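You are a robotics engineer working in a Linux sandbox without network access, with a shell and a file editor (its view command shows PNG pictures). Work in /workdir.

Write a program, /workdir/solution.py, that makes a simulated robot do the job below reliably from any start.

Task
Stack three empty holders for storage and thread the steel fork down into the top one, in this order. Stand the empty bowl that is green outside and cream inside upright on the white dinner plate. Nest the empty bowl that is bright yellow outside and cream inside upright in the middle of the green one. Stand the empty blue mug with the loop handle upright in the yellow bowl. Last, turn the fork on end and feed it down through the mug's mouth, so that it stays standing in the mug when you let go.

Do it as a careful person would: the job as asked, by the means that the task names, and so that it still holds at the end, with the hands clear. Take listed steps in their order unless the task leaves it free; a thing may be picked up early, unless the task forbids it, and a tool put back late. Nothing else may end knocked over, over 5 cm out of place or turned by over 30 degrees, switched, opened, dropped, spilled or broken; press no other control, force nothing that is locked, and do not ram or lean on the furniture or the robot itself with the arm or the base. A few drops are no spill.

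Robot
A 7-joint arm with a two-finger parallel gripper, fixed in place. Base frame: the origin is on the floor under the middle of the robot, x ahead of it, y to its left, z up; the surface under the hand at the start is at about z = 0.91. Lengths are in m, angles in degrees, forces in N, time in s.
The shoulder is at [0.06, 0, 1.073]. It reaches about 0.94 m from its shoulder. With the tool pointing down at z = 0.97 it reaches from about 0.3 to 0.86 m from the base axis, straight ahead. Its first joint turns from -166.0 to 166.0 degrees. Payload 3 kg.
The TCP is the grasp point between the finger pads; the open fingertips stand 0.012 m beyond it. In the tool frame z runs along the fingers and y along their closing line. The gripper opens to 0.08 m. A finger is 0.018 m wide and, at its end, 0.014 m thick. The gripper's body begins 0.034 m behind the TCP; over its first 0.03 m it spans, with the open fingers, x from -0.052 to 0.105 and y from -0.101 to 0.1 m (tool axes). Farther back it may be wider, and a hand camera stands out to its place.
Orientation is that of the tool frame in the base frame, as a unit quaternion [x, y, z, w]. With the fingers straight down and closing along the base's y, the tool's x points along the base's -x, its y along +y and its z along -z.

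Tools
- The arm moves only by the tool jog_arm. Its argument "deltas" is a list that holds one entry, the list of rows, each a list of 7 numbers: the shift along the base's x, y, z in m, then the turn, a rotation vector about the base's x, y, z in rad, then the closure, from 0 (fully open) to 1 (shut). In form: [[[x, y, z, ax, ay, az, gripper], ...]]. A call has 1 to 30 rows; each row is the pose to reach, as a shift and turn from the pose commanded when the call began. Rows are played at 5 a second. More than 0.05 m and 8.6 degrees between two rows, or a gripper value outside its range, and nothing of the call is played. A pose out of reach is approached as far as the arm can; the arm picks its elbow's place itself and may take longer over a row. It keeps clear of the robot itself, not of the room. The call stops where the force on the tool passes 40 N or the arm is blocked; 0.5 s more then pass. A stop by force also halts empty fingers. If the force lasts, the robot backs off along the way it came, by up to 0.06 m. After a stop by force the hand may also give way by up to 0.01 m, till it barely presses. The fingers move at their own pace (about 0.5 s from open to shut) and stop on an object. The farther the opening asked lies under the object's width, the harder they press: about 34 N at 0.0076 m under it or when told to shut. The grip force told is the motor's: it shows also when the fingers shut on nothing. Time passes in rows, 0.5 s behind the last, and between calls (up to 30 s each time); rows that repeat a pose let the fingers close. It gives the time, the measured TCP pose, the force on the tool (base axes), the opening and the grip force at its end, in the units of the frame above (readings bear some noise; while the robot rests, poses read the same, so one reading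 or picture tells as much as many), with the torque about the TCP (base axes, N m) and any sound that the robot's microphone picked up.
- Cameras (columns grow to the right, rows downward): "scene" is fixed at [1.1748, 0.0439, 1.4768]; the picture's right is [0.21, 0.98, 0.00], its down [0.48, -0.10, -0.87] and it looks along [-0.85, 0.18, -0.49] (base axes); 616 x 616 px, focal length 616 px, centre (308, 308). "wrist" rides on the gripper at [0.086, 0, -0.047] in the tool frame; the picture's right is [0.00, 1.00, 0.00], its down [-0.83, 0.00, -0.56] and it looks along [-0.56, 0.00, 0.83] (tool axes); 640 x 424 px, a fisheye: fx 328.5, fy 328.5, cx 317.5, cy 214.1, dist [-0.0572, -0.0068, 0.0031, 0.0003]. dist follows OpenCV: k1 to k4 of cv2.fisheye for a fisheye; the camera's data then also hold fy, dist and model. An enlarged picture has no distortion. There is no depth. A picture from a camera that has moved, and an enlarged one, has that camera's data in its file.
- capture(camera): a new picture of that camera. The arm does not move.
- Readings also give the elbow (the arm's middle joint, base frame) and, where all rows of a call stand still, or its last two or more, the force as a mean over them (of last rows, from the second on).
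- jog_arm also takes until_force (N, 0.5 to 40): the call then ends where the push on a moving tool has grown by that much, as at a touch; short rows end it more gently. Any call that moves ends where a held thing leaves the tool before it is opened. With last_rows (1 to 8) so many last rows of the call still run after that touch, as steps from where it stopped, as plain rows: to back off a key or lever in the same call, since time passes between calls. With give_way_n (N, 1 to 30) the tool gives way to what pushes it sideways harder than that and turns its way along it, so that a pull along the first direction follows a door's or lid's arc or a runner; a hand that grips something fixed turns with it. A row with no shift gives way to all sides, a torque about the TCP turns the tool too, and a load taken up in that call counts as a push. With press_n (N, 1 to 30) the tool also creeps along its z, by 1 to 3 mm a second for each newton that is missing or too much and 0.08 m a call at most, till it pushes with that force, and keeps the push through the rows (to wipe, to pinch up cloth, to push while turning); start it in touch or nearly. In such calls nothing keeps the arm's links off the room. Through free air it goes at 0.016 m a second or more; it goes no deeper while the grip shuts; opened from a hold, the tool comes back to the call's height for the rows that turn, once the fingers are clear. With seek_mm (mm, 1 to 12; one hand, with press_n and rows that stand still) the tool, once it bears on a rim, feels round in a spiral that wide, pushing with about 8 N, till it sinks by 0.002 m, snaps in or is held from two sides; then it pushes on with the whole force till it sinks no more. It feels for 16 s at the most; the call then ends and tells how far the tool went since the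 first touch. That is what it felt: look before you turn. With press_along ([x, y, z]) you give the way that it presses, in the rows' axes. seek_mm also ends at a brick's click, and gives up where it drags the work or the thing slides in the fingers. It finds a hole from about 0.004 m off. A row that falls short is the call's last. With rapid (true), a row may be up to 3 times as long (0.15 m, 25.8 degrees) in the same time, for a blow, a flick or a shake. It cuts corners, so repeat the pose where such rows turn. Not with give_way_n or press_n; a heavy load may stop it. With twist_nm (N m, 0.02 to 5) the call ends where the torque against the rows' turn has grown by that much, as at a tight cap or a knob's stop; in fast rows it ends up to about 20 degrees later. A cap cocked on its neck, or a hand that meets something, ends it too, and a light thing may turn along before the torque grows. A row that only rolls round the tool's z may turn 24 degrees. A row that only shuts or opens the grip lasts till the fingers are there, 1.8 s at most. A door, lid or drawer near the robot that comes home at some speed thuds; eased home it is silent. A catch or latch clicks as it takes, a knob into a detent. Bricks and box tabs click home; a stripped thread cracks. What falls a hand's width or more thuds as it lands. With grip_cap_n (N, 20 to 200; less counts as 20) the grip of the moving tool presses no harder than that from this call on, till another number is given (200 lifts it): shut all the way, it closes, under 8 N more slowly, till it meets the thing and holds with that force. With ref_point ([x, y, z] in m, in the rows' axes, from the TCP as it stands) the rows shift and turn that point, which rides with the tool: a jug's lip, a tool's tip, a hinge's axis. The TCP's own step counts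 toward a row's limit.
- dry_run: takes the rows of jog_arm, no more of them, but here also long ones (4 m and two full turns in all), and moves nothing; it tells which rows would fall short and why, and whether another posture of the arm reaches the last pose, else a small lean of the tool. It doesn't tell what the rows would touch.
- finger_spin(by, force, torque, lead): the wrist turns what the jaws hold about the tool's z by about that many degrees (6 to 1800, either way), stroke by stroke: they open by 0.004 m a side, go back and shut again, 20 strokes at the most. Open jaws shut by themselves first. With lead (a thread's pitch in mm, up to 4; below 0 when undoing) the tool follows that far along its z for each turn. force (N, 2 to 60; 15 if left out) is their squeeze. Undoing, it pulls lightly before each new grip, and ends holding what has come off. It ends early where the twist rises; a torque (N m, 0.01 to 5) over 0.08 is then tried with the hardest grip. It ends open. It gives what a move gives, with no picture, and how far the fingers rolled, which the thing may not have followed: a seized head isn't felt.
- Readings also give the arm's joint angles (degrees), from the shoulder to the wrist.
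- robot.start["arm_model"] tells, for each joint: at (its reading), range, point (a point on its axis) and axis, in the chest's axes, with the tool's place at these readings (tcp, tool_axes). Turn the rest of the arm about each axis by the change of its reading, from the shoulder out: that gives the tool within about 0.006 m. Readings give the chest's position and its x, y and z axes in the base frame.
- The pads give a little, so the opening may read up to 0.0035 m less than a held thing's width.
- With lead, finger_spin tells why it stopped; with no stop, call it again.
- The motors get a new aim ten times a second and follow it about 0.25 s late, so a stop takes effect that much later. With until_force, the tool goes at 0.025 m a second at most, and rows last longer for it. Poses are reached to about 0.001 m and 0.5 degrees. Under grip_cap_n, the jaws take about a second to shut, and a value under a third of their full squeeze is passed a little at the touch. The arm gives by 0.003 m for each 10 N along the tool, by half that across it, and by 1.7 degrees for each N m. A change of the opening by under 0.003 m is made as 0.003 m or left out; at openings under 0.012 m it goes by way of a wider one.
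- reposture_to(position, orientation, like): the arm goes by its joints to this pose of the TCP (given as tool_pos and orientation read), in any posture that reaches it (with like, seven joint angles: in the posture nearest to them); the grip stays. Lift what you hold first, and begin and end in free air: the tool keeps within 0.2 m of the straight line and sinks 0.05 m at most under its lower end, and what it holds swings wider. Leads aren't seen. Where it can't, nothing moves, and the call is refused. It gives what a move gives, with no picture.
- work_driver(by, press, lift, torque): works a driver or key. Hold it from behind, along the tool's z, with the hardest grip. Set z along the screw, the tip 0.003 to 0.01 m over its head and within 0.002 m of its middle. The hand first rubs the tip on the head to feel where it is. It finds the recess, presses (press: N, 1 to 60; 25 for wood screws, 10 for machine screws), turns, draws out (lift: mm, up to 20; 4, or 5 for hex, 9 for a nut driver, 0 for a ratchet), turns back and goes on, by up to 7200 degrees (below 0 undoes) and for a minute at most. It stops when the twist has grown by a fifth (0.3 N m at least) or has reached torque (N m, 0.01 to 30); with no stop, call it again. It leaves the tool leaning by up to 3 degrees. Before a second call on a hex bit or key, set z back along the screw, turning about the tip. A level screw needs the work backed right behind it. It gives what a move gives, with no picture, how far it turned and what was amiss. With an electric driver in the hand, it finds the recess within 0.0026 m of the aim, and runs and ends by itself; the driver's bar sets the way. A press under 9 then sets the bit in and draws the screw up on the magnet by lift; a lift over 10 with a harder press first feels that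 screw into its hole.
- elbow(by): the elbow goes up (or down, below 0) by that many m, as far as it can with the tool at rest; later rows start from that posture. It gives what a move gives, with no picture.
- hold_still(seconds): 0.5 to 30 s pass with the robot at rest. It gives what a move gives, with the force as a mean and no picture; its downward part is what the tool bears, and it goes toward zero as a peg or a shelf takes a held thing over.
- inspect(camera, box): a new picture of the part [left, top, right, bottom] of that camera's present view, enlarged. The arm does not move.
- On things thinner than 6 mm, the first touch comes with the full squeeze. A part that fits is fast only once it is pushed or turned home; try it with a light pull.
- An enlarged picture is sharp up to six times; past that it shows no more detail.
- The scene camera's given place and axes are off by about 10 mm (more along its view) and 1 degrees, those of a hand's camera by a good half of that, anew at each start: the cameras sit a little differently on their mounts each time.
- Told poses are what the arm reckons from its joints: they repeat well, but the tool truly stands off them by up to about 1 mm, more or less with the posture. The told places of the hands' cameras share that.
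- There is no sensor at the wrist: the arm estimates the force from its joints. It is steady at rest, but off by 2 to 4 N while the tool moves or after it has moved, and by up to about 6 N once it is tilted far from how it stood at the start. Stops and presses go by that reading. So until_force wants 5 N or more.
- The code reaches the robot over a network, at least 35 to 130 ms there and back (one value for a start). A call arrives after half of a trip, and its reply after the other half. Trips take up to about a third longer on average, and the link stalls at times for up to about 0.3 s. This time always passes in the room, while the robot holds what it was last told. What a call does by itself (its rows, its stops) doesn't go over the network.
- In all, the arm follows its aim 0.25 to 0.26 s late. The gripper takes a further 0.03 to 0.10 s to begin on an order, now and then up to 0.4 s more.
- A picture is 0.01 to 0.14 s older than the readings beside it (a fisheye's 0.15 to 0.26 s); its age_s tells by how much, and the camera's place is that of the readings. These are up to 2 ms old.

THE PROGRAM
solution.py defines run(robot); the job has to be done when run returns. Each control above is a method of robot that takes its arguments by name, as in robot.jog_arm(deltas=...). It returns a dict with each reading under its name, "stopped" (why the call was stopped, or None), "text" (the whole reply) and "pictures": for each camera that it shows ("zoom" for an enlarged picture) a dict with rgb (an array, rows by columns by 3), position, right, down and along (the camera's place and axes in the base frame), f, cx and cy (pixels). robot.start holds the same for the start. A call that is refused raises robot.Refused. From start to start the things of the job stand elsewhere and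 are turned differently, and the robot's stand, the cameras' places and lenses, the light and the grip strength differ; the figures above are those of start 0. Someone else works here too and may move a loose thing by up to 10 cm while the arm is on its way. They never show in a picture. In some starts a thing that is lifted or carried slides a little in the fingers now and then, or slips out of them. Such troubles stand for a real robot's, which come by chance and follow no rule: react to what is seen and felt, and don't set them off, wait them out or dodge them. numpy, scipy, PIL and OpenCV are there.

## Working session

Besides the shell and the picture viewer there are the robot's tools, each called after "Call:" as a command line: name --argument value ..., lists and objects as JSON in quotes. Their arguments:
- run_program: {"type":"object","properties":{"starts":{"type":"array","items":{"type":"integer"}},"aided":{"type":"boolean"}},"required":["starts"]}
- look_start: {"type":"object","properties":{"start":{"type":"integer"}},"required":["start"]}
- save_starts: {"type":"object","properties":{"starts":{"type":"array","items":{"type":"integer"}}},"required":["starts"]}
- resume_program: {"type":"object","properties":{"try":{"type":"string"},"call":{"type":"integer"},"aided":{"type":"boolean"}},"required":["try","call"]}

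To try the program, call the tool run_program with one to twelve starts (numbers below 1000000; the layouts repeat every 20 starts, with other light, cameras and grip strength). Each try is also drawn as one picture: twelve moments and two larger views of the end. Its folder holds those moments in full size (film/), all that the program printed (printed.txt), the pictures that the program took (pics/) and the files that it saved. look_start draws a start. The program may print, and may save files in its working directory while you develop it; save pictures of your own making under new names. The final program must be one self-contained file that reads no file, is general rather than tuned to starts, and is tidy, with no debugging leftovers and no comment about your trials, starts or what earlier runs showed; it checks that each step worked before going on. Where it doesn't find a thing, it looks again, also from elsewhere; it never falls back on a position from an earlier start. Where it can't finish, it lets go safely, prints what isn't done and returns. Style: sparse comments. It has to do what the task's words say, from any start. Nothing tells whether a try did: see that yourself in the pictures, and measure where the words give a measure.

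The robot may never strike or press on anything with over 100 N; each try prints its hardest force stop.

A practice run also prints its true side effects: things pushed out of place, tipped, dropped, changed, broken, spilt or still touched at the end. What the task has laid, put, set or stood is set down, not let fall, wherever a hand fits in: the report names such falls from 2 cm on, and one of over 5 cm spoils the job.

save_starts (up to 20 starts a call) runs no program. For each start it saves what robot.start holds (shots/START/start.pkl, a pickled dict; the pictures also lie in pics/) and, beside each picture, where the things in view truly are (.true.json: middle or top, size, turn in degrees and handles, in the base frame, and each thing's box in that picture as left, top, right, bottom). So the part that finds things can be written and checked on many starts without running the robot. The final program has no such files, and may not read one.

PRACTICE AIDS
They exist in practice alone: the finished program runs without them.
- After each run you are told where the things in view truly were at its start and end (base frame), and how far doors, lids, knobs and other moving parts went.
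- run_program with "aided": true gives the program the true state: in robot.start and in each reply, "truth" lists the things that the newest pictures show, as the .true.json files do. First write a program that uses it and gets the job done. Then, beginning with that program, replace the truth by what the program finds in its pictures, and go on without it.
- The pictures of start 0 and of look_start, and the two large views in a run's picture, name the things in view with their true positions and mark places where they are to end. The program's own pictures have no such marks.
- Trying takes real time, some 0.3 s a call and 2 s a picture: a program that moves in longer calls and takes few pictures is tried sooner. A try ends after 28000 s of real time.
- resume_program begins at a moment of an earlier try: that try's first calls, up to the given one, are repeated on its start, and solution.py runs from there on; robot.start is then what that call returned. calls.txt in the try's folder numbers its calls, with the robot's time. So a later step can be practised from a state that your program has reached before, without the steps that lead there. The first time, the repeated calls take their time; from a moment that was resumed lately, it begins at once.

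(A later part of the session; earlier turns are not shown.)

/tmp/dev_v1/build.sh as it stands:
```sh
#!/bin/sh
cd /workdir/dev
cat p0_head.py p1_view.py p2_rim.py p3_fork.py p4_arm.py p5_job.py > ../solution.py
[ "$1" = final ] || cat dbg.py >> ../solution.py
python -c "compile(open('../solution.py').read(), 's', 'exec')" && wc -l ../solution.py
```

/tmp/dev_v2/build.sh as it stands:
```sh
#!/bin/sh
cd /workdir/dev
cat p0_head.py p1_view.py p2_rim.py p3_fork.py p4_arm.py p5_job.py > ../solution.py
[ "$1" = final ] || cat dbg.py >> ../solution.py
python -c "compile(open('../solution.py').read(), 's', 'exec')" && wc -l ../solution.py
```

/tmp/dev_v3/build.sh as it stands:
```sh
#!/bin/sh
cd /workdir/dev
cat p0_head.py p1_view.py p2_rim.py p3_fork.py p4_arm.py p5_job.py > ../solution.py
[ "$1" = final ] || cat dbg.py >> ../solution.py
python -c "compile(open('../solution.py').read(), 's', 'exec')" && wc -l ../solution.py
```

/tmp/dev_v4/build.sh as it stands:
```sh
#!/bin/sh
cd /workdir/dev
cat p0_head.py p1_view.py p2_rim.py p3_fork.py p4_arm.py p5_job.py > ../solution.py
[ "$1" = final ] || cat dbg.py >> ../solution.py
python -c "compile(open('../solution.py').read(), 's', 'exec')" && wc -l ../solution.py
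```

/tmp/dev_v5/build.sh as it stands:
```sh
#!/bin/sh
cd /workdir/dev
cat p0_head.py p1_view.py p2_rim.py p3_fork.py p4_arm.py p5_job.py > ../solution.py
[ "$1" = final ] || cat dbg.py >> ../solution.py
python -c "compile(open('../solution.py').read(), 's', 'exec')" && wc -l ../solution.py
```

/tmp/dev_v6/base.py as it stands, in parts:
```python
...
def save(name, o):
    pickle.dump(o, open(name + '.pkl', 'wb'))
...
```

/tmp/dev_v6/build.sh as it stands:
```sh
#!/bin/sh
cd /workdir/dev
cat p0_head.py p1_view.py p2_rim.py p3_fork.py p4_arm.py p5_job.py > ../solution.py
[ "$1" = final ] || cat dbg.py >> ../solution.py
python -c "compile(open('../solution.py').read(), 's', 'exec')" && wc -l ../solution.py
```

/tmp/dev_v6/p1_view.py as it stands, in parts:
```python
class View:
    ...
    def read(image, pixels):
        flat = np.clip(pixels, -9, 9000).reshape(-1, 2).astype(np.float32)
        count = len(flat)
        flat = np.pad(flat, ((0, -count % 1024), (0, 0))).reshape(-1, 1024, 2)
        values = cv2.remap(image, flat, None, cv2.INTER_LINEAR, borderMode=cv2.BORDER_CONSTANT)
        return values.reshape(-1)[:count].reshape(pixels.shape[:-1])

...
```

Call:
run_program --starts '[312,313,314,315,316,317,318,319,320,321,322,323]' --aided false

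```text
start 312: the program ran to its end; ended at 215 s after 100 calls; force stops 0; side effects: none; picture: runs/045_start312/film.png
truly, at the start (base frame, m): cereal bowl middle [0.407, 0.494, 0.944], turned -52.0 degrees; dinner plate middle [0.528, 0.252, 0.922], turned -45.0 degrees; cereal bowl middle [0.694, -0.022, 0.944], turned -87.0 degrees; mug middle [0.26, 0.357, 0.957], turned 19.0 degrees; fork middle [0.158, 0.472, 0.921], turned 60.0 degrees
truly, at the end (base frame, m): cereal bowl middle [0.529, 0.253, 0.95], turned -90.0 degrees; dinner plate middle [0.528, 0.252, 0.922], turned -45.0 degrees; cereal bowl middle [0.533, 0.253, 0.975], turned -86.0 degrees; mug middle [0.545, 0.256, 1.001], turned 15.0 degrees; fork middle [0.553, 0.256, 1.041], turned -172.0 degrees; ramekin middle [0.817, 0.216, 0.939], turned -45.0 degrees
truly, parts that move: left pan cupboard door turns from 0 (shut) to 108 (open) degrees: 0 at the start, 0 to 0 on the way, 0 at the end

start 313: the program ran to its end; ended at 211 s after 100 calls; force stops 0; side effects: none; picture: runs/045_start313/film.png
truly, at the start (base frame, m): cereal bowl middle [0.375, 0.587, 0.944], turned -45.0 degrees; dinner plate middle [0.558, 0.352, 0.922], turned 125.0 degrees; cereal bowl middle [0.728, 0.059, 0.944], turned -67.0 degrees; mug middle [0.269, 0.48, 0.957], turned 43.0 degrees; fork middle [0.128, 0.692, 0.921], turned -5.0 degrees
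truly, at the end (base frame, m): cereal bowl middle [0.559, 0.354, 0.95], turned -82.0 degrees; dinner plate middle [0.558, 0.352, 0.922], turned 125.0 degrees; cereal bowl middle [0.561, 0.354, 0.975], turned -68.0 degrees; mug middle [0.569, 0.361, 1.002], turned 42.0 degrees; fork middle [0.561, 0.376, 1.042], turned -101.0 degrees

start 314: the program ran to its end; ended at 304 s after 144 calls; force stops 0; side effects: none; picture: runs/045_start314/film.png
truly, at the start (base frame, m): cereal bowl middle [0.375, 0.587, 0.944], turned -45.0 degrees; dinner plate middle [0.515, 0.4, 0.922], turned -48.0 degrees; cereal bowl middle [0.617, 0.135, 0.944], turned 85.0 degrees; mug middle [0.257, 0.467, 0.957], turned -10.0 degrees; fork middle [0.134, 0.694, 0.921], turned -99.0 degrees
truly, at the end (base frame, m): cereal bowl middle [0.514, 0.399, 0.95], turned -48.0 degrees; dinner plate middle [0.515, 0.4, 0.922], turned -48.0 degrees; cereal bowl middle [0.513, 0.4, 0.975], turned 95.0 degrees; mug middle [0.523, 0.398, 1.002], turned -11.0 degrees; fork middle [0.537, 0.4, 1.041], turned -176.0 degrees
Trying again: the load slipped out of the fingers

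start 315: the program ran to its end; ended at 247 s after 116 calls; force stops 0; side effects: none; picture: runs/045_start315/film.png
truly, at the start (base frame, m): cereal bowl middle [0.424, 0.632, 0.944], turned -64.0 degrees; dinner plate middle [0.528, 0.394, 0.922], turned -45.0 degrees; cereal bowl middle [0.669, 0.103, 0.944], turned 133.0 degrees; mug middle [0.262, 0.512, 0.957], turned -35.0 degrees; fork middle [0.21, 0.783, 0.921], turned 141.0 degrees
truly, at the end (base frame, m): cereal bowl middle [0.527, 0.393, 0.95], turned -85.0 degrees; dinner plate middle [0.528, 0.394, 0.922], turned -45.0 degrees; cereal bowl middle [0.524, 0.394, 0.975], turned 128.0 degrees; mug middle [0.535, 0.387, 1.001], turned -32.0 degrees; fork middle [0.496, 0.38, 1.041], turned 40.0 degrees
truly, parts that move: top worktop unit drawer slides from 0 (shut) to 475 (open) mm: 0 at the start, 0 to 0 on the way, 0 at the end; left pan cupboard door turns from 0 (shut) to 108 (open) degrees: 0 at the start, 0 to 0 on the way, 0 at the end

start 316: the program ran to its end; ended at 210 s after 99 calls; force stops 0; side effects: none; picture: runs/045_start316/film.png
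truly, at the start (base frame, m): cereal bowl middle [0.4, 0.585, 0.944], turned 148.0 degrees; dinner plate middle [0.528, 0.323, 0.922], turned -45.0 degrees; cereal bowl middle [0.637, 0.073, 0.944], turned 51.0 degrees; mug middle [0.243, 0.488, 0.957], turned 142.0 degrees; fork middle [0.19, 0.577, 0.921], turned 52.0 degrees
truly, at the end (base frame, m): cereal bowl middle [0.532, 0.325, 0.95], turned 122.0 degrees; dinner plate middle [0.528, 0.323, 0.922], turned -45.0 degrees; cereal bowl middle [0.532, 0.323, 0.975], turned 46.0 degrees; mug middle [0.521, 0.329, 1.001], turned 146.0 degrees; fork middle [0.51, 0.327, 1.041], turned -18.0 degrees
truly, parts that move: top worktop unit drawer slides from 0 (shut) to 475 (open) mm: 0 at the start, 0 to 0 on the way, 0 at the end; left pan cupboard door turns from 0 (shut) to 108 (open) degrees: 0 at the start, 0 to 0 on the way, 0 at the end

start 317: the program ran to its end; ended at 210 s after 98 calls; force stops 0; side effects: none; picture: runs/045_start317/film.png
truly, at the start (base frame, m): cereal bowl middle [0.39, 0.615, 0.944], turned 132.0 degrees; dinner plate middle [0.564, 0.359, 0.922], turned -45.0 degrees; cereal bowl middle [0.73, 0.195, 0.944], turned -129.0 degrees; mug middle [0.244, 0.5, 0.957], turned -180.0 degrees; fork middle [0.176, 0.595, 0.921], turned 54.0 degrees
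truly, at the end (base frame, m): cereal bowl middle [0.566, 0.36, 0.95], turned 123.0 degrees; dinner plate middle [0.564, 0.359, 0.922], turned -45.0 degrees; cereal bowl middle [0.567, 0.359, 0.975], turned -131.0 degrees; mug middle [0.554, 0.361, 1.002], turned 179.0 degrees; fork middle [0.546, 0.36, 1.042], turned 0.0 degrees

start 318: the program ran to its end; ended at 210 s after 100 calls; force stops 0; side effects: none; picture: runs/045_start318/film.png
truly, at the start (base frame, m): cereal bowl middle [0.441, 0.561, 0.944], turned -138.0 degrees; dinner plate middle [0.528, 0.323, 0.922], turned -45.0 degrees; cereal bowl middle [0.674, 0.114, 0.944], turned -41.0 degrees; mug middle [0.222, 0.449, 0.957], turned -30.0 degrees; fork middle [0.258, 0.545, 0.921], turned -37.0 degrees
truly, at the end (base frame, m): cereal bowl middle [0.531, 0.324, 0.95], turned -159.0 degrees; dinner plate middle [0.528, 0.323, 0.922], turned -45.0 degrees; cereal bowl middle [0.531, 0.323, 0.975], turned -34.0 degrees; mug middle [0.542, 0.316, 1.001], turned -36.0 degrees; fork middle [0.553, 0.32, 1.041], turned 163.0 degrees

start 319: the program ran to its end; ended at 250 s after 118 calls; force stops 0; side effects: none; picture: runs/045_start319/film.png
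truly, at the start (base frame, m): cereal bowl middle [0.351, 0.612, 0.944], turned -158.0 degrees; dinner plate middle [0.475, 0.3, 0.922], turned -42.0 degrees; cereal bowl middle [0.655, 0.093, 0.944], turned -134.0 degrees; mug middle [0.194, 0.713, 0.957], turned 135.0 degrees; fork middle [0.088, 0.704, 0.921], turned -40.0 degrees
truly, at the end (base frame, m): cereal bowl middle [0.472, 0.299, 0.95], turned 176.0 degrees; dinner plate middle [0.475, 0.3, 0.922], turned -42.0 degrees; cereal bowl middle [0.473, 0.3, 0.975], turned -138.0 degrees; mug middle [0.464, 0.308, 1.001], turned 142.0 degrees; fork middle [0.452, 0.303, 1.041], turned -13.0 degrees
truly, parts that move: top worktop unit drawer slides from 0 (shut) to 475 (open) mm: 0 at the start, 0 to 0 on the way, 0 at the end; second worktop unit drawer slides from 0 (shut) to 475 (open) mm: 0 at the start, 0 to 0 on the way, 0 at the end

start 320: the program ran to its end; ended at 234 s after 114 calls; force stops 0; side effects: none; picture: runs/045_start320/film.png
truly, at the start (base frame, m): cereal bowl middle [0.386, 0.482, 0.944], turned 161.0 degrees; dinner plate middle [0.528, 0.252, 0.922], turned -45.0 degrees; cereal bowl middle [0.686, 0.12, 0.944], turned -45.0 degrees; mug middle [0.203, 0.384, 0.957], turned 134.0 degrees; fork middle [0.191, 0.536, 0.921], turned -137.0 degrees; cheese bowl middle [0.346, 0.714, 0.946], turned -45.0 degrees
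truly, at the end (base frame, m): cereal bowl middle [0.529, 0.253, 0.95], turned 150.0 degrees; dinner plate middle [0.528, 0.252, 0.922], turned -45.0 degrees; cereal bowl middle [0.527, 0.255, 0.975], turned -41.0 degrees; mug middle [0.521, 0.266, 1.002], turned 127.0 degrees; fork middle [0.52, 0.274, 1.042], turned -62.0 degrees
truly, parts that move: top worktop unit drawer slides from 0 (shut) to 475 (open) mm: 0 at the start, 0 to 0 on the way, 0 at the end; second worktop unit drawer slides from 0 (shut) to 475 (open) mm: 0 at the start, 0 to 0 on the way, 0 at the end

start 321: the program ran to its end; ended at 220 s after 100 calls; force stops 0; side effects: none; picture: runs/045_start321/film.png
truly, at the start (base frame, m): cereal bowl middle [0.44, 0.571, 0.944], turned 137.0 degrees; dinner plate middle [0.564, 0.359, 0.922], turned -45.0 degrees; cereal bowl middle [0.708, 0.125, 0.944], turned 137.0 degrees; mug middle [0.254, 0.524, 0.957], turned -10.0 degrees; fork middle [0.166, 0.721, 0.921], turned 26.0 degrees
truly, at the end (base frame, m): cereal bowl middle [0.565, 0.357, 0.95], turned 129.0 degrees; dinner plate middle [0.564, 0.359, 0.922], turned -45.0 degrees; cereal bowl middle [0.566, 0.356, 0.975], turned 143.0 degrees; mug middle [0.578, 0.351, 1.001], turned -15.0 degrees; fork middle [0.584, 0.343, 1.041], turned 150.0 degrees

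start 322: the program ran to its end; ended at 254 s after 116 calls; force stops 0; side effects: none; picture: runs/045_start322/film.png
truly, at the start (base frame, m): cereal bowl middle [0.361, 0.632, 0.944], turned -133.0 degrees; dinner plate middle [0.457, 0.303, 0.922], turned -43.0 degrees; cereal bowl middle [0.627, 0.097, 0.944], turned 4.0 degrees; mug middle [0.18, 0.545, 0.957], turned 133.0 degrees; fork middle [0.173, 0.774, 0.921], turned -32.0 degrees
truly, at the end (base frame, m): cereal bowl middle [0.454, 0.302, 0.95], turned -156.0 degrees; dinner plate middle [0.458, 0.303, 0.922], turned -43.0 degrees; cereal bowl middle [0.455, 0.303, 0.975], turned -1.0 degrees; mug middle [0.447, 0.311, 1.002], turned 129.0 degrees; fork middle [0.438, 0.315, 1.042], turned -41.0 degrees

start 323: the program ran to its end; ended at 218 s after 106 calls; force stops 0; side effects: none; picture: runs/045_start323/film.png
truly, at the start (base frame, m): cereal bowl middle [0.661, 0.168, 0.944], turned 21.0 degrees; dinner plate middle [0.552, -0.095, 0.922], turned -90.0 degrees; cereal bowl middle [0.502, -0.359, 0.944], turned -23.0 degrees; mug middle [0.452, 0.135, 0.957], turned 45.0 degrees; fork middle [0.437, 0.369, 0.921], turned -114.0 degrees
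truly, at the end (base frame, m): cereal bowl middle [0.552, -0.096, 0.95], turned 0.0 degrees; dinner plate middle [0.552, -0.095, 0.922], turned -90.0 degrees; cereal bowl middle [0.552, -0.096, 0.975], turned -26.0 degrees; mug middle [0.559, -0.086, 1.001], turned 48.0 degrees; fork middle [0.531, -0.073, 1.038], turned -59.0 degrees
truly, parts that move: top worktop unit drawer slides from 0 (shut) to 475 (open) mm: 0 at the start, 0 to 0 on the way, 0 at the end
Trying again: the green bowl is no longer where it was
```

```bash
cd /workdir && cat > dev/ends.py <<'E'
import sys,glob
from PIL import Image, ImageDraw
fs=sorted(glob.glob(f'/workdir/runs/{sys.argv[1]}_*'))
im=Image.new('RGB',(380*4,380*((len(fs)+3)//4)))
for i,f in enumerate(fs):
    p=Image.open(sorted(glob.glob(f+'/film/*'))[-1]).convert('RGB').resize((380,380),Image.LANCZOS)
    ImageDraw.Draw(p).text((4,4),f.split('start')[1],fill=(255,0,0))
    im.paste(p,(380*(i%4),380*(i//4)))
im.save('/tmp/a.png')
E
python dev/ends.py 045; grep -c . runs/045_start314/calls.txt
```

```text
144
```

View /tmp/a.png

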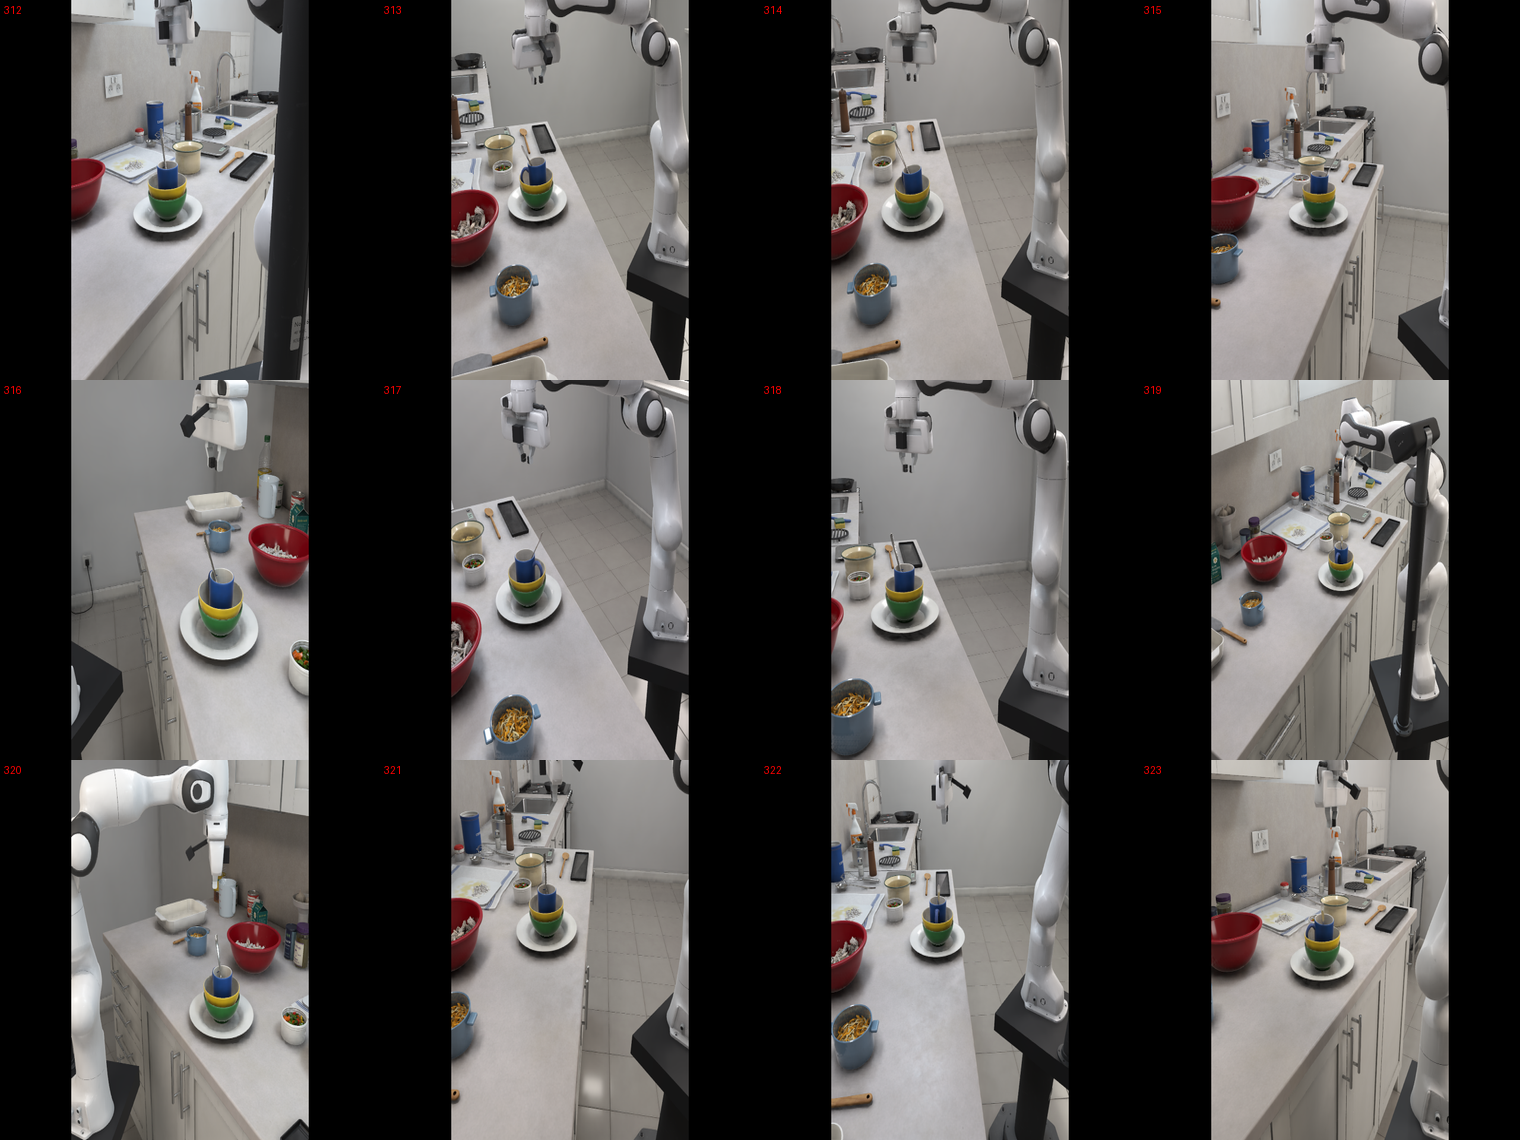

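Call:
run_program --starts '[324,325,326,327,328,329,330,331,332,333,334,335]' --aided false

```text
start 324: the program ran to its end; ended at 218 s after 99 calls; force stops 0; side effects: none; picture: runs/046_start324/film.png
truly, at the start (base frame, m): cereal bowl middle [0.39, 0.546, 0.944], turned -132.0 degrees; dinner plate middle [0.493, 0.288, 0.922], turned -45.0 degrees; cereal bowl middle [0.622, 0.079, 0.944], turned 137.0 degrees; mug middle [0.205, 0.427, 0.957], turned 91.0 degrees; fork middle [0.059, 0.607, 0.921], turned -107.0 degrees; cheese bowl middle [0.311, 0.75, 0.946], turned -45.0 degrees
truly, at the end (base frame, m): cereal bowl middle [0.495, 0.289, 0.95], turned -156.0 degrees; dinner plate middle [0.493, 0.288, 0.922], turned -45.0 degrees; cereal bowl middle [0.491, 0.289, 0.975], turned 125.0 degrees; mug middle [0.49, 0.301, 1.002], turned 91.0 degrees; fork middle [0.501, 0.309, 1.042], turned -105.0 degrees

start 325: the program ran to its end; ended at 243 s after 115 calls; force stops 0; side effects: none; picture: runs/046_start325/film.png
truly, at the start (base frame, m): cereal bowl middle [0.363, 0.602, 0.944], turned 147.0 degrees; dinner plate middle [0.474, 0.342, 0.922], turned -146.0 degrees; cereal bowl middle [0.653, 0.166, 0.944], turned -137.0 degrees; mug middle [0.232, 0.513, 0.957], turned -60.0 degrees; fork middle [0.141, 0.675, 0.921], turned -173.0 degrees
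truly, at the end (base frame, m): cereal bowl middle [0.475, 0.344, 0.95], turned 126.0 degrees; dinner plate middle [0.474, 0.342, 0.922], turned -145.0 degrees; cereal bowl middle [0.474, 0.342, 0.975], turned -129.0 degrees; mug middle [0.478, 0.331, 1.002], turned -62.0 degrees; fork middle [0.491, 0.33, 1.042], turned 141.0 degrees

start 326: the program ran to its end; ended at 257 s after 121 calls; force stops 0; side effects: none; picture: runs/046_start326/film.png
truly, at the start (base frame, m): cereal bowl middle [0.316, 0.568, 0.944], turned -80.0 degrees; dinner plate middle [0.526, 0.354, 0.922], turned -44.0 degrees; cereal bowl middle [0.605, 0.068, 0.944], turned 141.0 degrees; mug middle [0.188, 0.409, 0.957], turned 28.0 degrees; fork middle [0.157, 0.597, 0.921], turned -134.0 degrees; ramekin middle [0.746, 0.286, 0.939], turned -45.0 degrees
truly, at the end (base frame, m): cereal bowl middle [0.526, 0.356, 0.95], turned -119.0 degrees; dinner plate middle [0.526, 0.354, 0.922], turned -44.0 degrees; cereal bowl middle [0.529, 0.356, 0.975], turned 154.0 degrees; mug middle [0.54, 0.361, 1.002], turned 24.0 degrees; fork middle [0.535, 0.377, 1.042], turned -115.0 degrees; ramekin middle [0.746, 0.286, 0.939], turned -45.0 degrees

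start 327: the program ran to its end; ended at 253 s after 127 calls; force stops 0; side effects: none; picture: runs/046_start327/film.png
truly, at the start (base frame, m): cereal bowl middle [0.412, 0.53, 0.944], turned -49.0 degrees; dinner plate middle [0.528, 0.252, 0.922], turned -45.0 degrees; cereal bowl middle [0.658, 0.017, 0.944], turned -48.0 degrees; mug middle [0.304, 0.382, 0.957], turned -88.0 degrees; fork middle [0.139, 0.507, 0.921], turned 60.0 degrees
truly, at the end (base frame, m): cereal bowl middle [0.529, 0.255, 0.95], turned -74.0 degrees; dinner plate middle [0.528, 0.252, 0.922], turned -45.0 degrees; cereal bowl middle [0.528, 0.255, 0.975], turned -55.0 degrees; mug middle [0.529, 0.243, 1.002], turned -87.0 degrees; fork middle [0.507, 0.243, 1.041], turned 42.0 degrees; ramekin middle [0.817, 0.216, 0.939], turned -45.0 degrees
Trying again: the load slipped out of the fingers
Trying again: the load slipped out of the fingers

start 328: the program ran to its end; ended at 270 s after 129 calls; force stops 0; side effects: none; picture: runs/046_start328/film.png
truly, at the start (base frame, m): cereal bowl middle [0.403, 0.448, 0.944], turned 133.0 degrees; dinner plate middle [0.528, 0.252, 0.922], turned -45.0 degrees; cereal bowl middle [0.698, 0.071, 0.944], turned 45.0 degrees; mug middle [0.26, 0.357, 0.957], turned -85.0 degrees; fork middle [0.098, 0.515, 0.921], turned 105.0 degrees
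truly, at the end (base frame, m): cereal bowl middle [0.527, 0.249, 0.95], turned 121.0 degrees; dinner plate middle [0.528, 0.252, 0.922], turned -45.0 degrees; cereal bowl middle [0.527, 0.247, 0.975], turned 50.0 degrees; mug middle [0.526, 0.235, 1.001], turned -89.0 degrees; fork middle [0.5, 0.242, 1.04], turned 25.0 degrees
truly, parts that move: top worktop unit drawer slides from 0 (shut) to 475 (open) mm: 0 at the start, 0 to 0 on the way, 0 at the end; left pan cupboard door turns from 0 (shut) to 108 (open) degrees: 0 at the start, 0 to 0 on the way, 0 at the end
Trying again: the load slipped out of the fingers

start 329: the program ran to its end; ended at 265 s after 126 calls; force stops 0; side effects: none; picture: runs/046_start329/film.png
truly, at the start (base frame, m): cereal bowl middle [0.385, 0.561, 0.944], turned 143.0 degrees; dinner plate middle [0.554, 0.387, 0.922], turned -140.0 degrees; cereal bowl middle [0.691, 0.159, 0.944], turned -45.0 degrees; mug middle [0.217, 0.46, 0.957], turned 95.0 degrees; fork middle [0.188, 0.74, 0.921], turned -34.0 degrees
truly, at the end (base frame, m): cereal bowl middle [0.554, 0.388, 0.95], turned 138.0 degrees; dinner plate middle [0.554, 0.387, 0.922], turned -140.0 degrees; cereal bowl middle [0.553, 0.387, 0.975], turned -37.0 degrees; mug middle [0.55, 0.399, 1.001], turned 99.0 degrees; fork middle [0.538, 0.403, 1.041], turned -55.0 degrees
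truly, parts that move: top worktop unit drawer slides from 0 (shut) to 475 (open) mm: 0 at the start, 0 to 0 on the way, 0 at the end
Trying again: the fingers missed the fork

start 330: the program ran to its end; ended at 215 s after 100 calls; force stops 0; side effects: none; picture: runs/046_start330/film.png
truly, at the start (base frame, m): cereal bowl middle [0.41, 0.543, 0.944], turned 144.0 degrees; dinner plate middle [0.54, 0.265, 0.922], turned 136.0 degrees; cereal bowl middle [0.72, 0.068, 0.944], turned 8.0 degrees; mug middle [0.248, 0.412, 0.957], turned -148.0 degrees; fork middle [0.128, 0.565, 0.921], turned 29.0 degrees
truly, at the end (base frame, m): cereal bowl middle [0.541, 0.264, 0.95], turned 133.0 degrees; dinner plate middle [0.54, 0.265, 0.922], turned 136.0 degrees; cereal bowl middle [0.539, 0.265, 0.975], turned 16.0 degrees; mug middle [0.528, 0.26, 1.002], turned -153.0 degrees; fork middle [0.52, 0.256, 1.042], turned 27.0 degrees; ramekin middle [0.817, 0.286, 0.939], turned -45.0 degrees

start 331: the program ran to its end; ended at 239 s after 112 calls; force stops 0; side effects: none; picture: runs/046_start331/film.png
truly, at the start (base frame, m): cereal bowl middle [0.306, 0.54, 0.944], turned 49.0 degrees; dinner plate middle [0.458, 0.323, 0.922], turned -45.0 degrees; cereal bowl middle [0.612, 0.007, 0.944], turned 44.0 degrees; mug middle [0.203, 0.399, 0.957], turned -168.0 degrees; fork middle [0.073, 0.609, 0.921], turned 32.0 degrees
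truly, at the end (base frame, m): cereal bowl middle [0.457, 0.321, 0.95], turned 25.0 degrees; dinner plate middle [0.458, 0.323, 0.922], turned -45.0 degrees; cereal bowl middle [0.456, 0.325, 0.975], turned 46.0 degrees; mug middle [0.445, 0.322, 1.002], turned -165.0 degrees; fork middle [0.439, 0.311, 1.042], turned 37.0 degrees; ramekin middle [0.746, 0.286, 0.939], turned -45.0 degrees
truly, parts that move: top worktop unit drawer slides from 0 (shut) to 475 (open) mm: 0 at the start, 0 to 0 on the way, 0 at the end; second worktop unit drawer slides from 0 (shut) to 475 (open) mm: 0 at the start, 0 to 0 on the way, 0 at the end
Trying again: the green bowl is no longer where it was

start 332: the program ran to its end; ended at 212 s after 100 calls; force stops 0; side effects: none; picture: runs/046_start332/film.png
truly, at the start (base frame, m): cereal bowl middle [0.407, 0.494, 0.944], turned -52.0 degrees; dinner plate middle [0.528, 0.252, 0.922], turned -45.0 degrees; cereal bowl middle [0.694, -0.022, 0.944], turned -87.0 degrees; mug middle [0.26, 0.357, 0.957], turned 19.0 degrees; fork middle [0.158, 0.472, 0.921], turned 60.0 degrees
truly, at the end (base frame, m): cereal bowl middle [0.527, 0.254, 0.95], turned -90.0 degrees; dinner plate middle [0.528, 0.252, 0.922], turned -45.0 degrees; cereal bowl middle [0.529, 0.254, 0.975], turned -88.0 degrees; mug middle [0.541, 0.257, 1.002], turned 19.0 degrees; fork middle [0.541, 0.271, 1.043], turned -126.0 degrees; ramekin middle [0.817, 0.216, 0.939], turned -45.0 degrees
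truly, parts that move: left pan cupboard door turns from 0 (shut) to 108 (open) degrees: 0 at the start, 0 to 0 on the way, 0 at the end

start 333: the program ran to its end; ended at 205 s after 100 calls; force stops 0; side effects: none; picture: runs/046_start333/film.png
truly, at the start (base frame, m): cereal bowl middle [0.375, 0.587, 0.944], turned -45.0 degrees; dinner plate middle [0.558, 0.352, 0.922], turned 125.0 degrees; cereal bowl middle [0.728, 0.059, 0.944], turned -67.0 degrees; mug middle [0.269, 0.48, 0.957], turned 43.0 degrees; fork middle [0.128, 0.692, 0.921], turned -5.0 degrees
truly, at the end (base frame, m): cereal bowl middle [0.557, 0.352, 0.95], turned -83.0 degrees; dinner plate middle [0.558, 0.352, 0.922], turned 125.0 degrees; cereal bowl middle [0.556, 0.351, 0.975], turned -68.0 degrees; mug middle [0.564, 0.359, 1.002], turned 46.0 degrees; fork middle [0.559, 0.373, 1.042], turned -99.0 degrees
truly, parts that move: top worktop unit drawer slides from 0 (shut) to 475 (open) mm: 0 at the start, 0 to 0 on the way, 0 at the end; second worktop unit drawer slides from 0 (shut) to 475 (open) mm: 0 at the start, 0 to 0 on the way, 0 at the end

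start 334: the program ran to its end; ended at 261 s after 116 calls; force stops 0; side effects: none; picture: runs/046_start334/film.png
truly, at the start (base frame, m): cereal bowl middle [0.375, 0.587, 0.944], turned -45.0 degrees; dinner plate middle [0.515, 0.4, 0.922], turned -48.0 degrees; cereal bowl middle [0.617, 0.135, 0.944], turned 85.0 degrees; mug middle [0.257, 0.467, 0.957], turned -10.0 degrees; fork middle [0.134, 0.694, 0.921], turned -99.0 degrees
truly, at the end (base frame, m): cereal bowl middle [0.515, 0.404, 0.95], turned -47.0 degrees; dinner plate middle [0.515, 0.4, 0.922], turned -48.0 degrees; cereal bowl middle [0.514, 0.403, 0.975], turned 95.0 degrees; mug middle [0.527, 0.402, 1.001], turned -7.0 degrees; fork middle [0.534, 0.396, 1.041], turned 159.0 degrees
truly, parts that move: top worktop unit drawer slides from 0 (shut) to 475 (open) mm: 0 at the start, 0 to 0 on the way, 0 at the end

start 335: the program ran to its end; ended at 394 s after 176 calls; force stops 0; side effects: none; picture: runs/046_start335/film.png
truly, at the start (base frame, m): cereal bowl middle [0.424, 0.632, 0.944], turned -64.0 degrees; dinner plate middle [0.528, 0.394, 0.922], turned -45.0 degrees; cereal bowl middle [0.669, 0.104, 0.944], turned 133.0 degrees; mug middle [0.262, 0.512, 0.957], turned -35.0 degrees; fork middle [0.21, 0.783, 0.921], turned 141.0 degrees
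truly, at the end (base frame, m): cereal bowl middle [0.529, 0.394, 0.95], turned -68.0 degrees; dinner plate middle [0.528, 0.394, 0.922], turned -45.0 degrees; cereal bowl middle [0.525, 0.394, 0.975], turned 127.0 degrees; mug middle [0.535, 0.387, 1.001], turned -36.0 degrees; fork middle [0.246, 0.657, 0.921], turned 21.0 degrees; cheese bowl middle [0.35, 0.861, 0.946], turned -47.0 degrees; silicone spatula middle [0.29, 0.99, 0.916], turned 48.0 degrees
Trying again: stopped in row 3: the force on the tool changed by as much as was asked; the commanded pose now lies on the row's line, as far along as the tool got
Trying again: stopped in row 3: the force on the tool changed by as much as was asked; the commanded pose now lies on the row's line, as far along as the tool got
Trying again: stopped in row 3: the force on the tool changed by as much as was asked; the commanded pose now lies on the row's line, as far along as the tool got
Trying again: stopped in row 3: the force on the tool changed by as much as was asked; the commanded pose now lies on the row's line, as far along as the tool got
Trying again: stopped in row 3: the force on the tool changed by as much as was asked; the commanded pose now lies on the row's line, as far along as the tool got
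Trying again: stopped in row 3: the force on the tool changed by as much as was asked; the commanded pose now lies on the row's line, as far along as the tool got
Trying again: stopped in row 3: the force on the tool changed by as much as was asked; the commanded pose now lies on the row's line, as far along as the tool got
Trying again: the fingers missed the fork
Trying again: stopped in row 3: the force on the tool changed by as much as was asked; the commanded pose now lies on the row's line, as far along as the tool got
Not done: fork (the fork could not be set in place)
```

View /workdir/runs/046_start335/film.png

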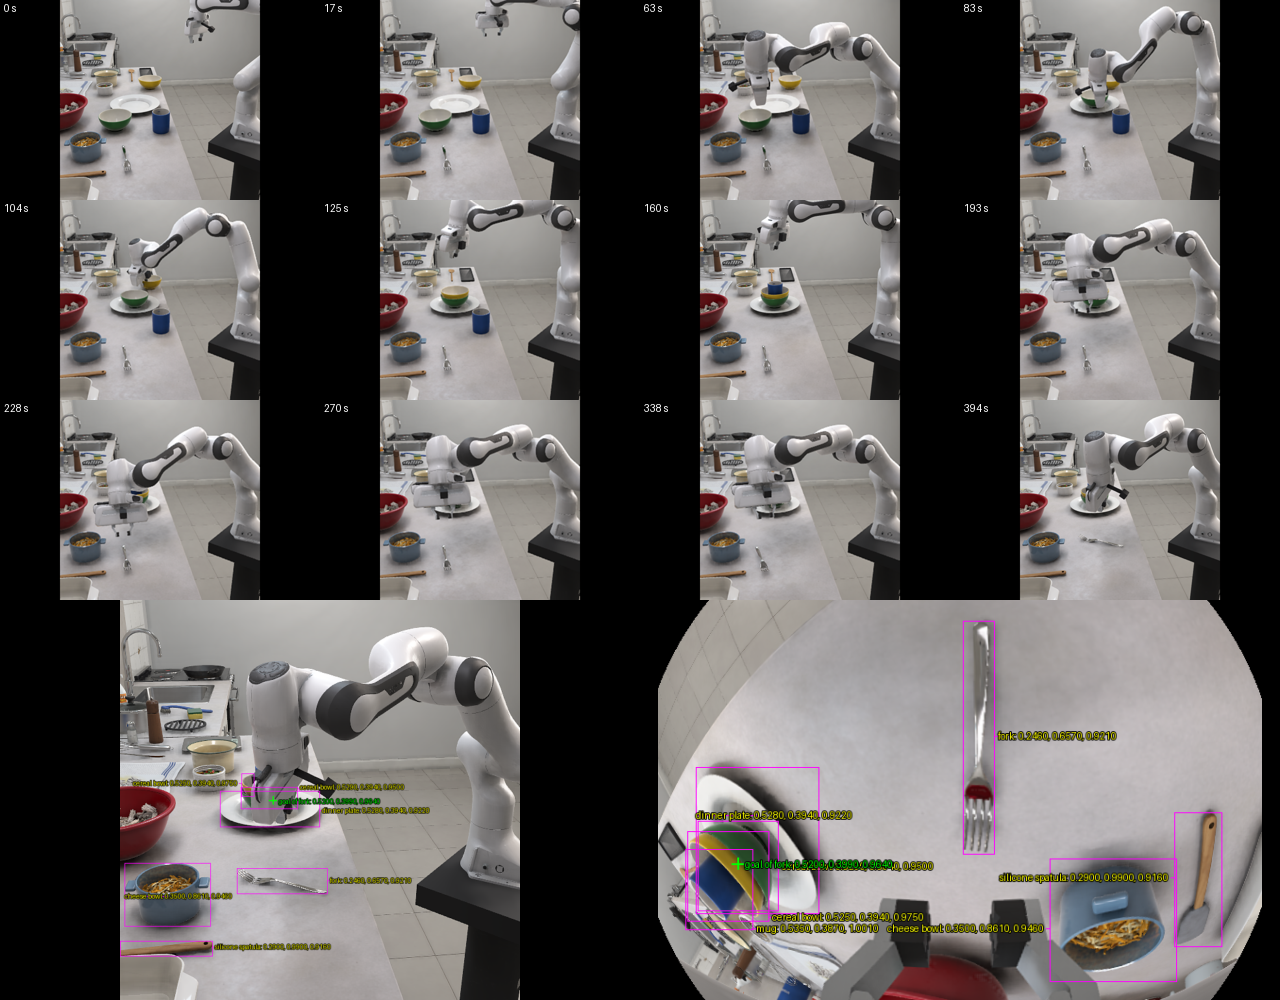

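```bash
cd /workdir && python - <<'E'
from PIL import Image, ImageDraw
import glob,json
fs=sorted(glob.glob('runs/046_start335/pics/*_wrist.png'))
names=[f.split('/')[-1][:3] for f in fs]; print(names)
print(open(fs[-1][:-3]+'json').read()[:600])
sel=fs[-21:][:12]
im=Image.new('RGB',(400*4,265*3))
for i,f in enumerate(sel):
    p=Image.open(f).convert('RGB').resize((400,265)); ImageDraw.Draw(p).text((4,4),f.split('/')[-1][:3],fill=(255,255,0)); im.paste(p,(400*(i%4),265*(i//4)))
im.save('/tmp/a.png')
E
sed -n 70,125p runs/046_start335/calls.txt | awk '{printf "%s:%s:%s ", $1,$2,substr($4,1,3)}'
```

```text
['000', '004', '007', '009', '014', '016', '020', '024', '028', '030', '034', '037', '041', '047', '049', '052', '054', '058', '061', '065', '071', '073', '075', '078', '081', '084', '087', '093', '096', '100', '106', '111', '117', '120', '126', '130', '135', '140', '146', '151', '156', '160', '165', '170', '181', '186', '191', '196']
{"position": [0.2911, 0.7411, 1.0436], "right": [-0.5264, -0.8279, -0.1937], "down": [-0.7569, 0.3524, 0.5503], "along": [-0.3874, 0.4363, -0.8121], "f": 328.5, "cx": 317.5, "cy": 214.1, "fy": 328.5, "dist": [-0.0572, -0.0068, 0.0031, 0.0003], "model": "fisheye", "age_s": 0.213}
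70:154.2:jog 71:155.6:jog 72:156.8:jog 73:158.8:jog 74:158.9:cap 75:159.5:cap 76:164.5:jog 77:164.6:cap 78:169.3:jog 79:174.3:jog 80:174.4:cap 81:177.6:jog 82:179.0:jog 83:180.2:jog 84:182.5:jog 85:182.6:cap 86:188.1:jog 87:192.9:jog 88:197.5:jog 89:197.7:cap 90:200.6:jog 91:202.0:jog 92:203.2:jog 93:205.7:jog 94:205.8:cap 95:208.9:jog 96:213.5:jog 97:213.6:cap 98:216.5:jog 99:217.9:jog 100:219.2:jog 101:221.2:jog 102:221.3:cap 103:223.7:jog 104:228.3:jog 105:228.4:cap 106:231.3:jog 107:232.8:jog 108:234.0:jog 109:236.7:jog 110:236.8:cap 111:241.7:jog 112:245.7:jog 113:250.7:jog 114:250.8:cap 115:254.1:jog 116:255.5:jog 117:256.7:jog 118:258.9:jog 119:259.1:cap 120:264.9:jog 121:269.7:jog 122:274.3:jog 123:274.4:cap 124:277.5:jog 125:278.9:jog 
```

View /tmp/a.png

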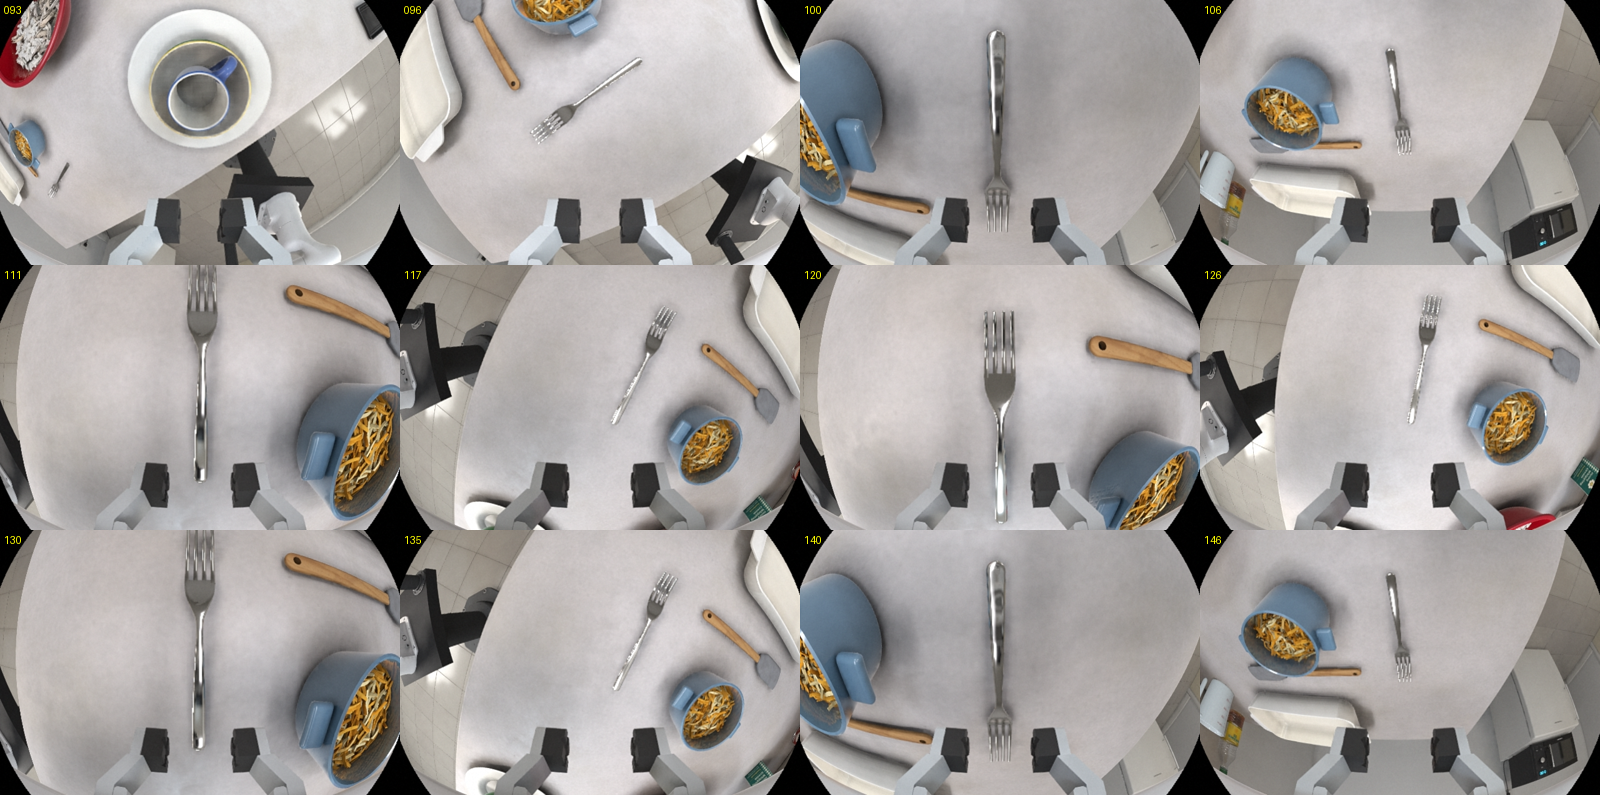

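```bash
cd /workdir && sh dev/build.sh; grep -ln "map_clutter\|\.clutter" dev/t*.py; grep -h "plan_fork\|cost" runs/*_start{15,35,55,75,95}/trace.txt 2>/dev/null | tail -30 | cut -c1-100
```

```text
1499 ../solution.py
dev/t22.py
dev/t23.py
dev/t4.py
 74  150.3 plan_fork ([1.0, 25.0, 0.0, -0.064], 29.12) w 0.0198 yaw 118 
      cost 3.21 extra 2.98
 74  150.3 plan_fork ([-1.0, 0.0, 11.0, -0.005], 3.21) w 0.0198 yaw 118 
 89  187.0 plan_fork ([1.0, 25.0, 0.0, -0.064], 0.23) w 0.0198 yaw -16 
      cost 20.57 extra 3.31
 73  155.8 plan_fork ([1.0, 25.0, 0.0, -0.064], 20.57) w 0.02 yaw 118 
      cost 3.33 extra 3.13
 73  155.8 plan_fork ([-1.0, 15.0, 11.0, -0.005], 3.33) w 0.02 yaw 118 
 88  189.1 plan_fork ([1.0, 25.0, 0.0, -0.064], 0.24) w 0.02 yaw -16 
      cost 0.66 extra 0.27
      cost 3.16 extra 2.87
 87  175.8 plan_fork ([1.0, 25.0, 0.0, -0.064], 3.16) w 0.0198 yaw 118 
      cost 2.97 extra 2.91
 87  175.8 plan_fork ([-1.0, 0.0, 11.0, -0.005], 2.97) w 0.0198 yaw 118 
      cost 3.09 extra 2.90
 99  200.3 plan_fork ([1.0, 25.0, 0.0, -0.064], 3.09) w 0.02 yaw 67 
      cost 3.45 extra 3.13
 99  200.3 plan_fork ([1.0, 15.0, 0.0, 0.0], 3.45) w 0.02 yaw 67 
116  243.7 plan_fork ([1.0, 25.0, 0.0, -0.064], 0.01) w 0.0198 yaw 73 
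      cost 3.80 extra 3.49
115  233.1 plan_fork ([1.0, 30.0, 0.0, -0.058], 3.8) w 0.0204 yaw -50 
      cost 3.22 extra 2.92
115  233.1 plan_fork ([-1.0, 15.0, 11.0, -0.005], 3.22) w 0.0204 yaw -50 
132  272.5 plan_fork ([1.0, 25.0, 0.0, -0.064], 0.22) w 0.0201 yaw -58 
148  305.2 plan_fork ([1.0, 25.0, 0.0, -0.064], 0.0) w 0.02 yaw 133 
      cost 3.91 extra 3.55
 76  163.8 plan_fork ([1.0, 35.0, 0.0, -0.05], 3.91) w 0.0198 yaw 118 
      cost 3.22 extra 3.16
 76  163.8 plan_fork ([-1.0, 0.0, 11.0, -0.005], 3.22) w 0.0198 yaw 118 
 92  201.8 plan_fork ([1.0, 30.0, 0.0, -0.045], 0.21) w 0.0202 yaw -58 
```

Call:
run_program --starts '[335]' --aided true

```text
start 335: the program ran to its end; ended at 313 s after 144 calls; force stops 0; side effects: none; picture: runs/047_start335/film.png
truly, at the start (base frame, m): cereal bowl middle [0.424, 0.632, 0.944], turned -64.0 degrees; dinner plate middle [0.528, 0.394, 0.922], turned -45.0 degrees; cereal bowl middle [0.669, 0.104, 0.944], turned 133.0 degrees; mug middle [0.262, 0.512, 0.957], turned -35.0 degrees; fork middle [0.21, 0.783, 0.921], turned 141.0 degrees
truly, at the end (base frame, m): cereal bowl middle [0.528, 0.394, 0.95], turned -69.0 degrees; dinner plate middle [0.528, 0.394, 0.922], turned -45.0 degrees; cereal bowl middle [0.524, 0.395, 0.975], turned 128.0 degrees; mug middle [0.535, 0.389, 1.001], turned -35.0 degrees; fork middle [0.543, 0.385, 1.041], turned 150.0 degrees
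Trying again: the fingers missed the fork; Trying again: the fingers missed the fork
cpu 31
```

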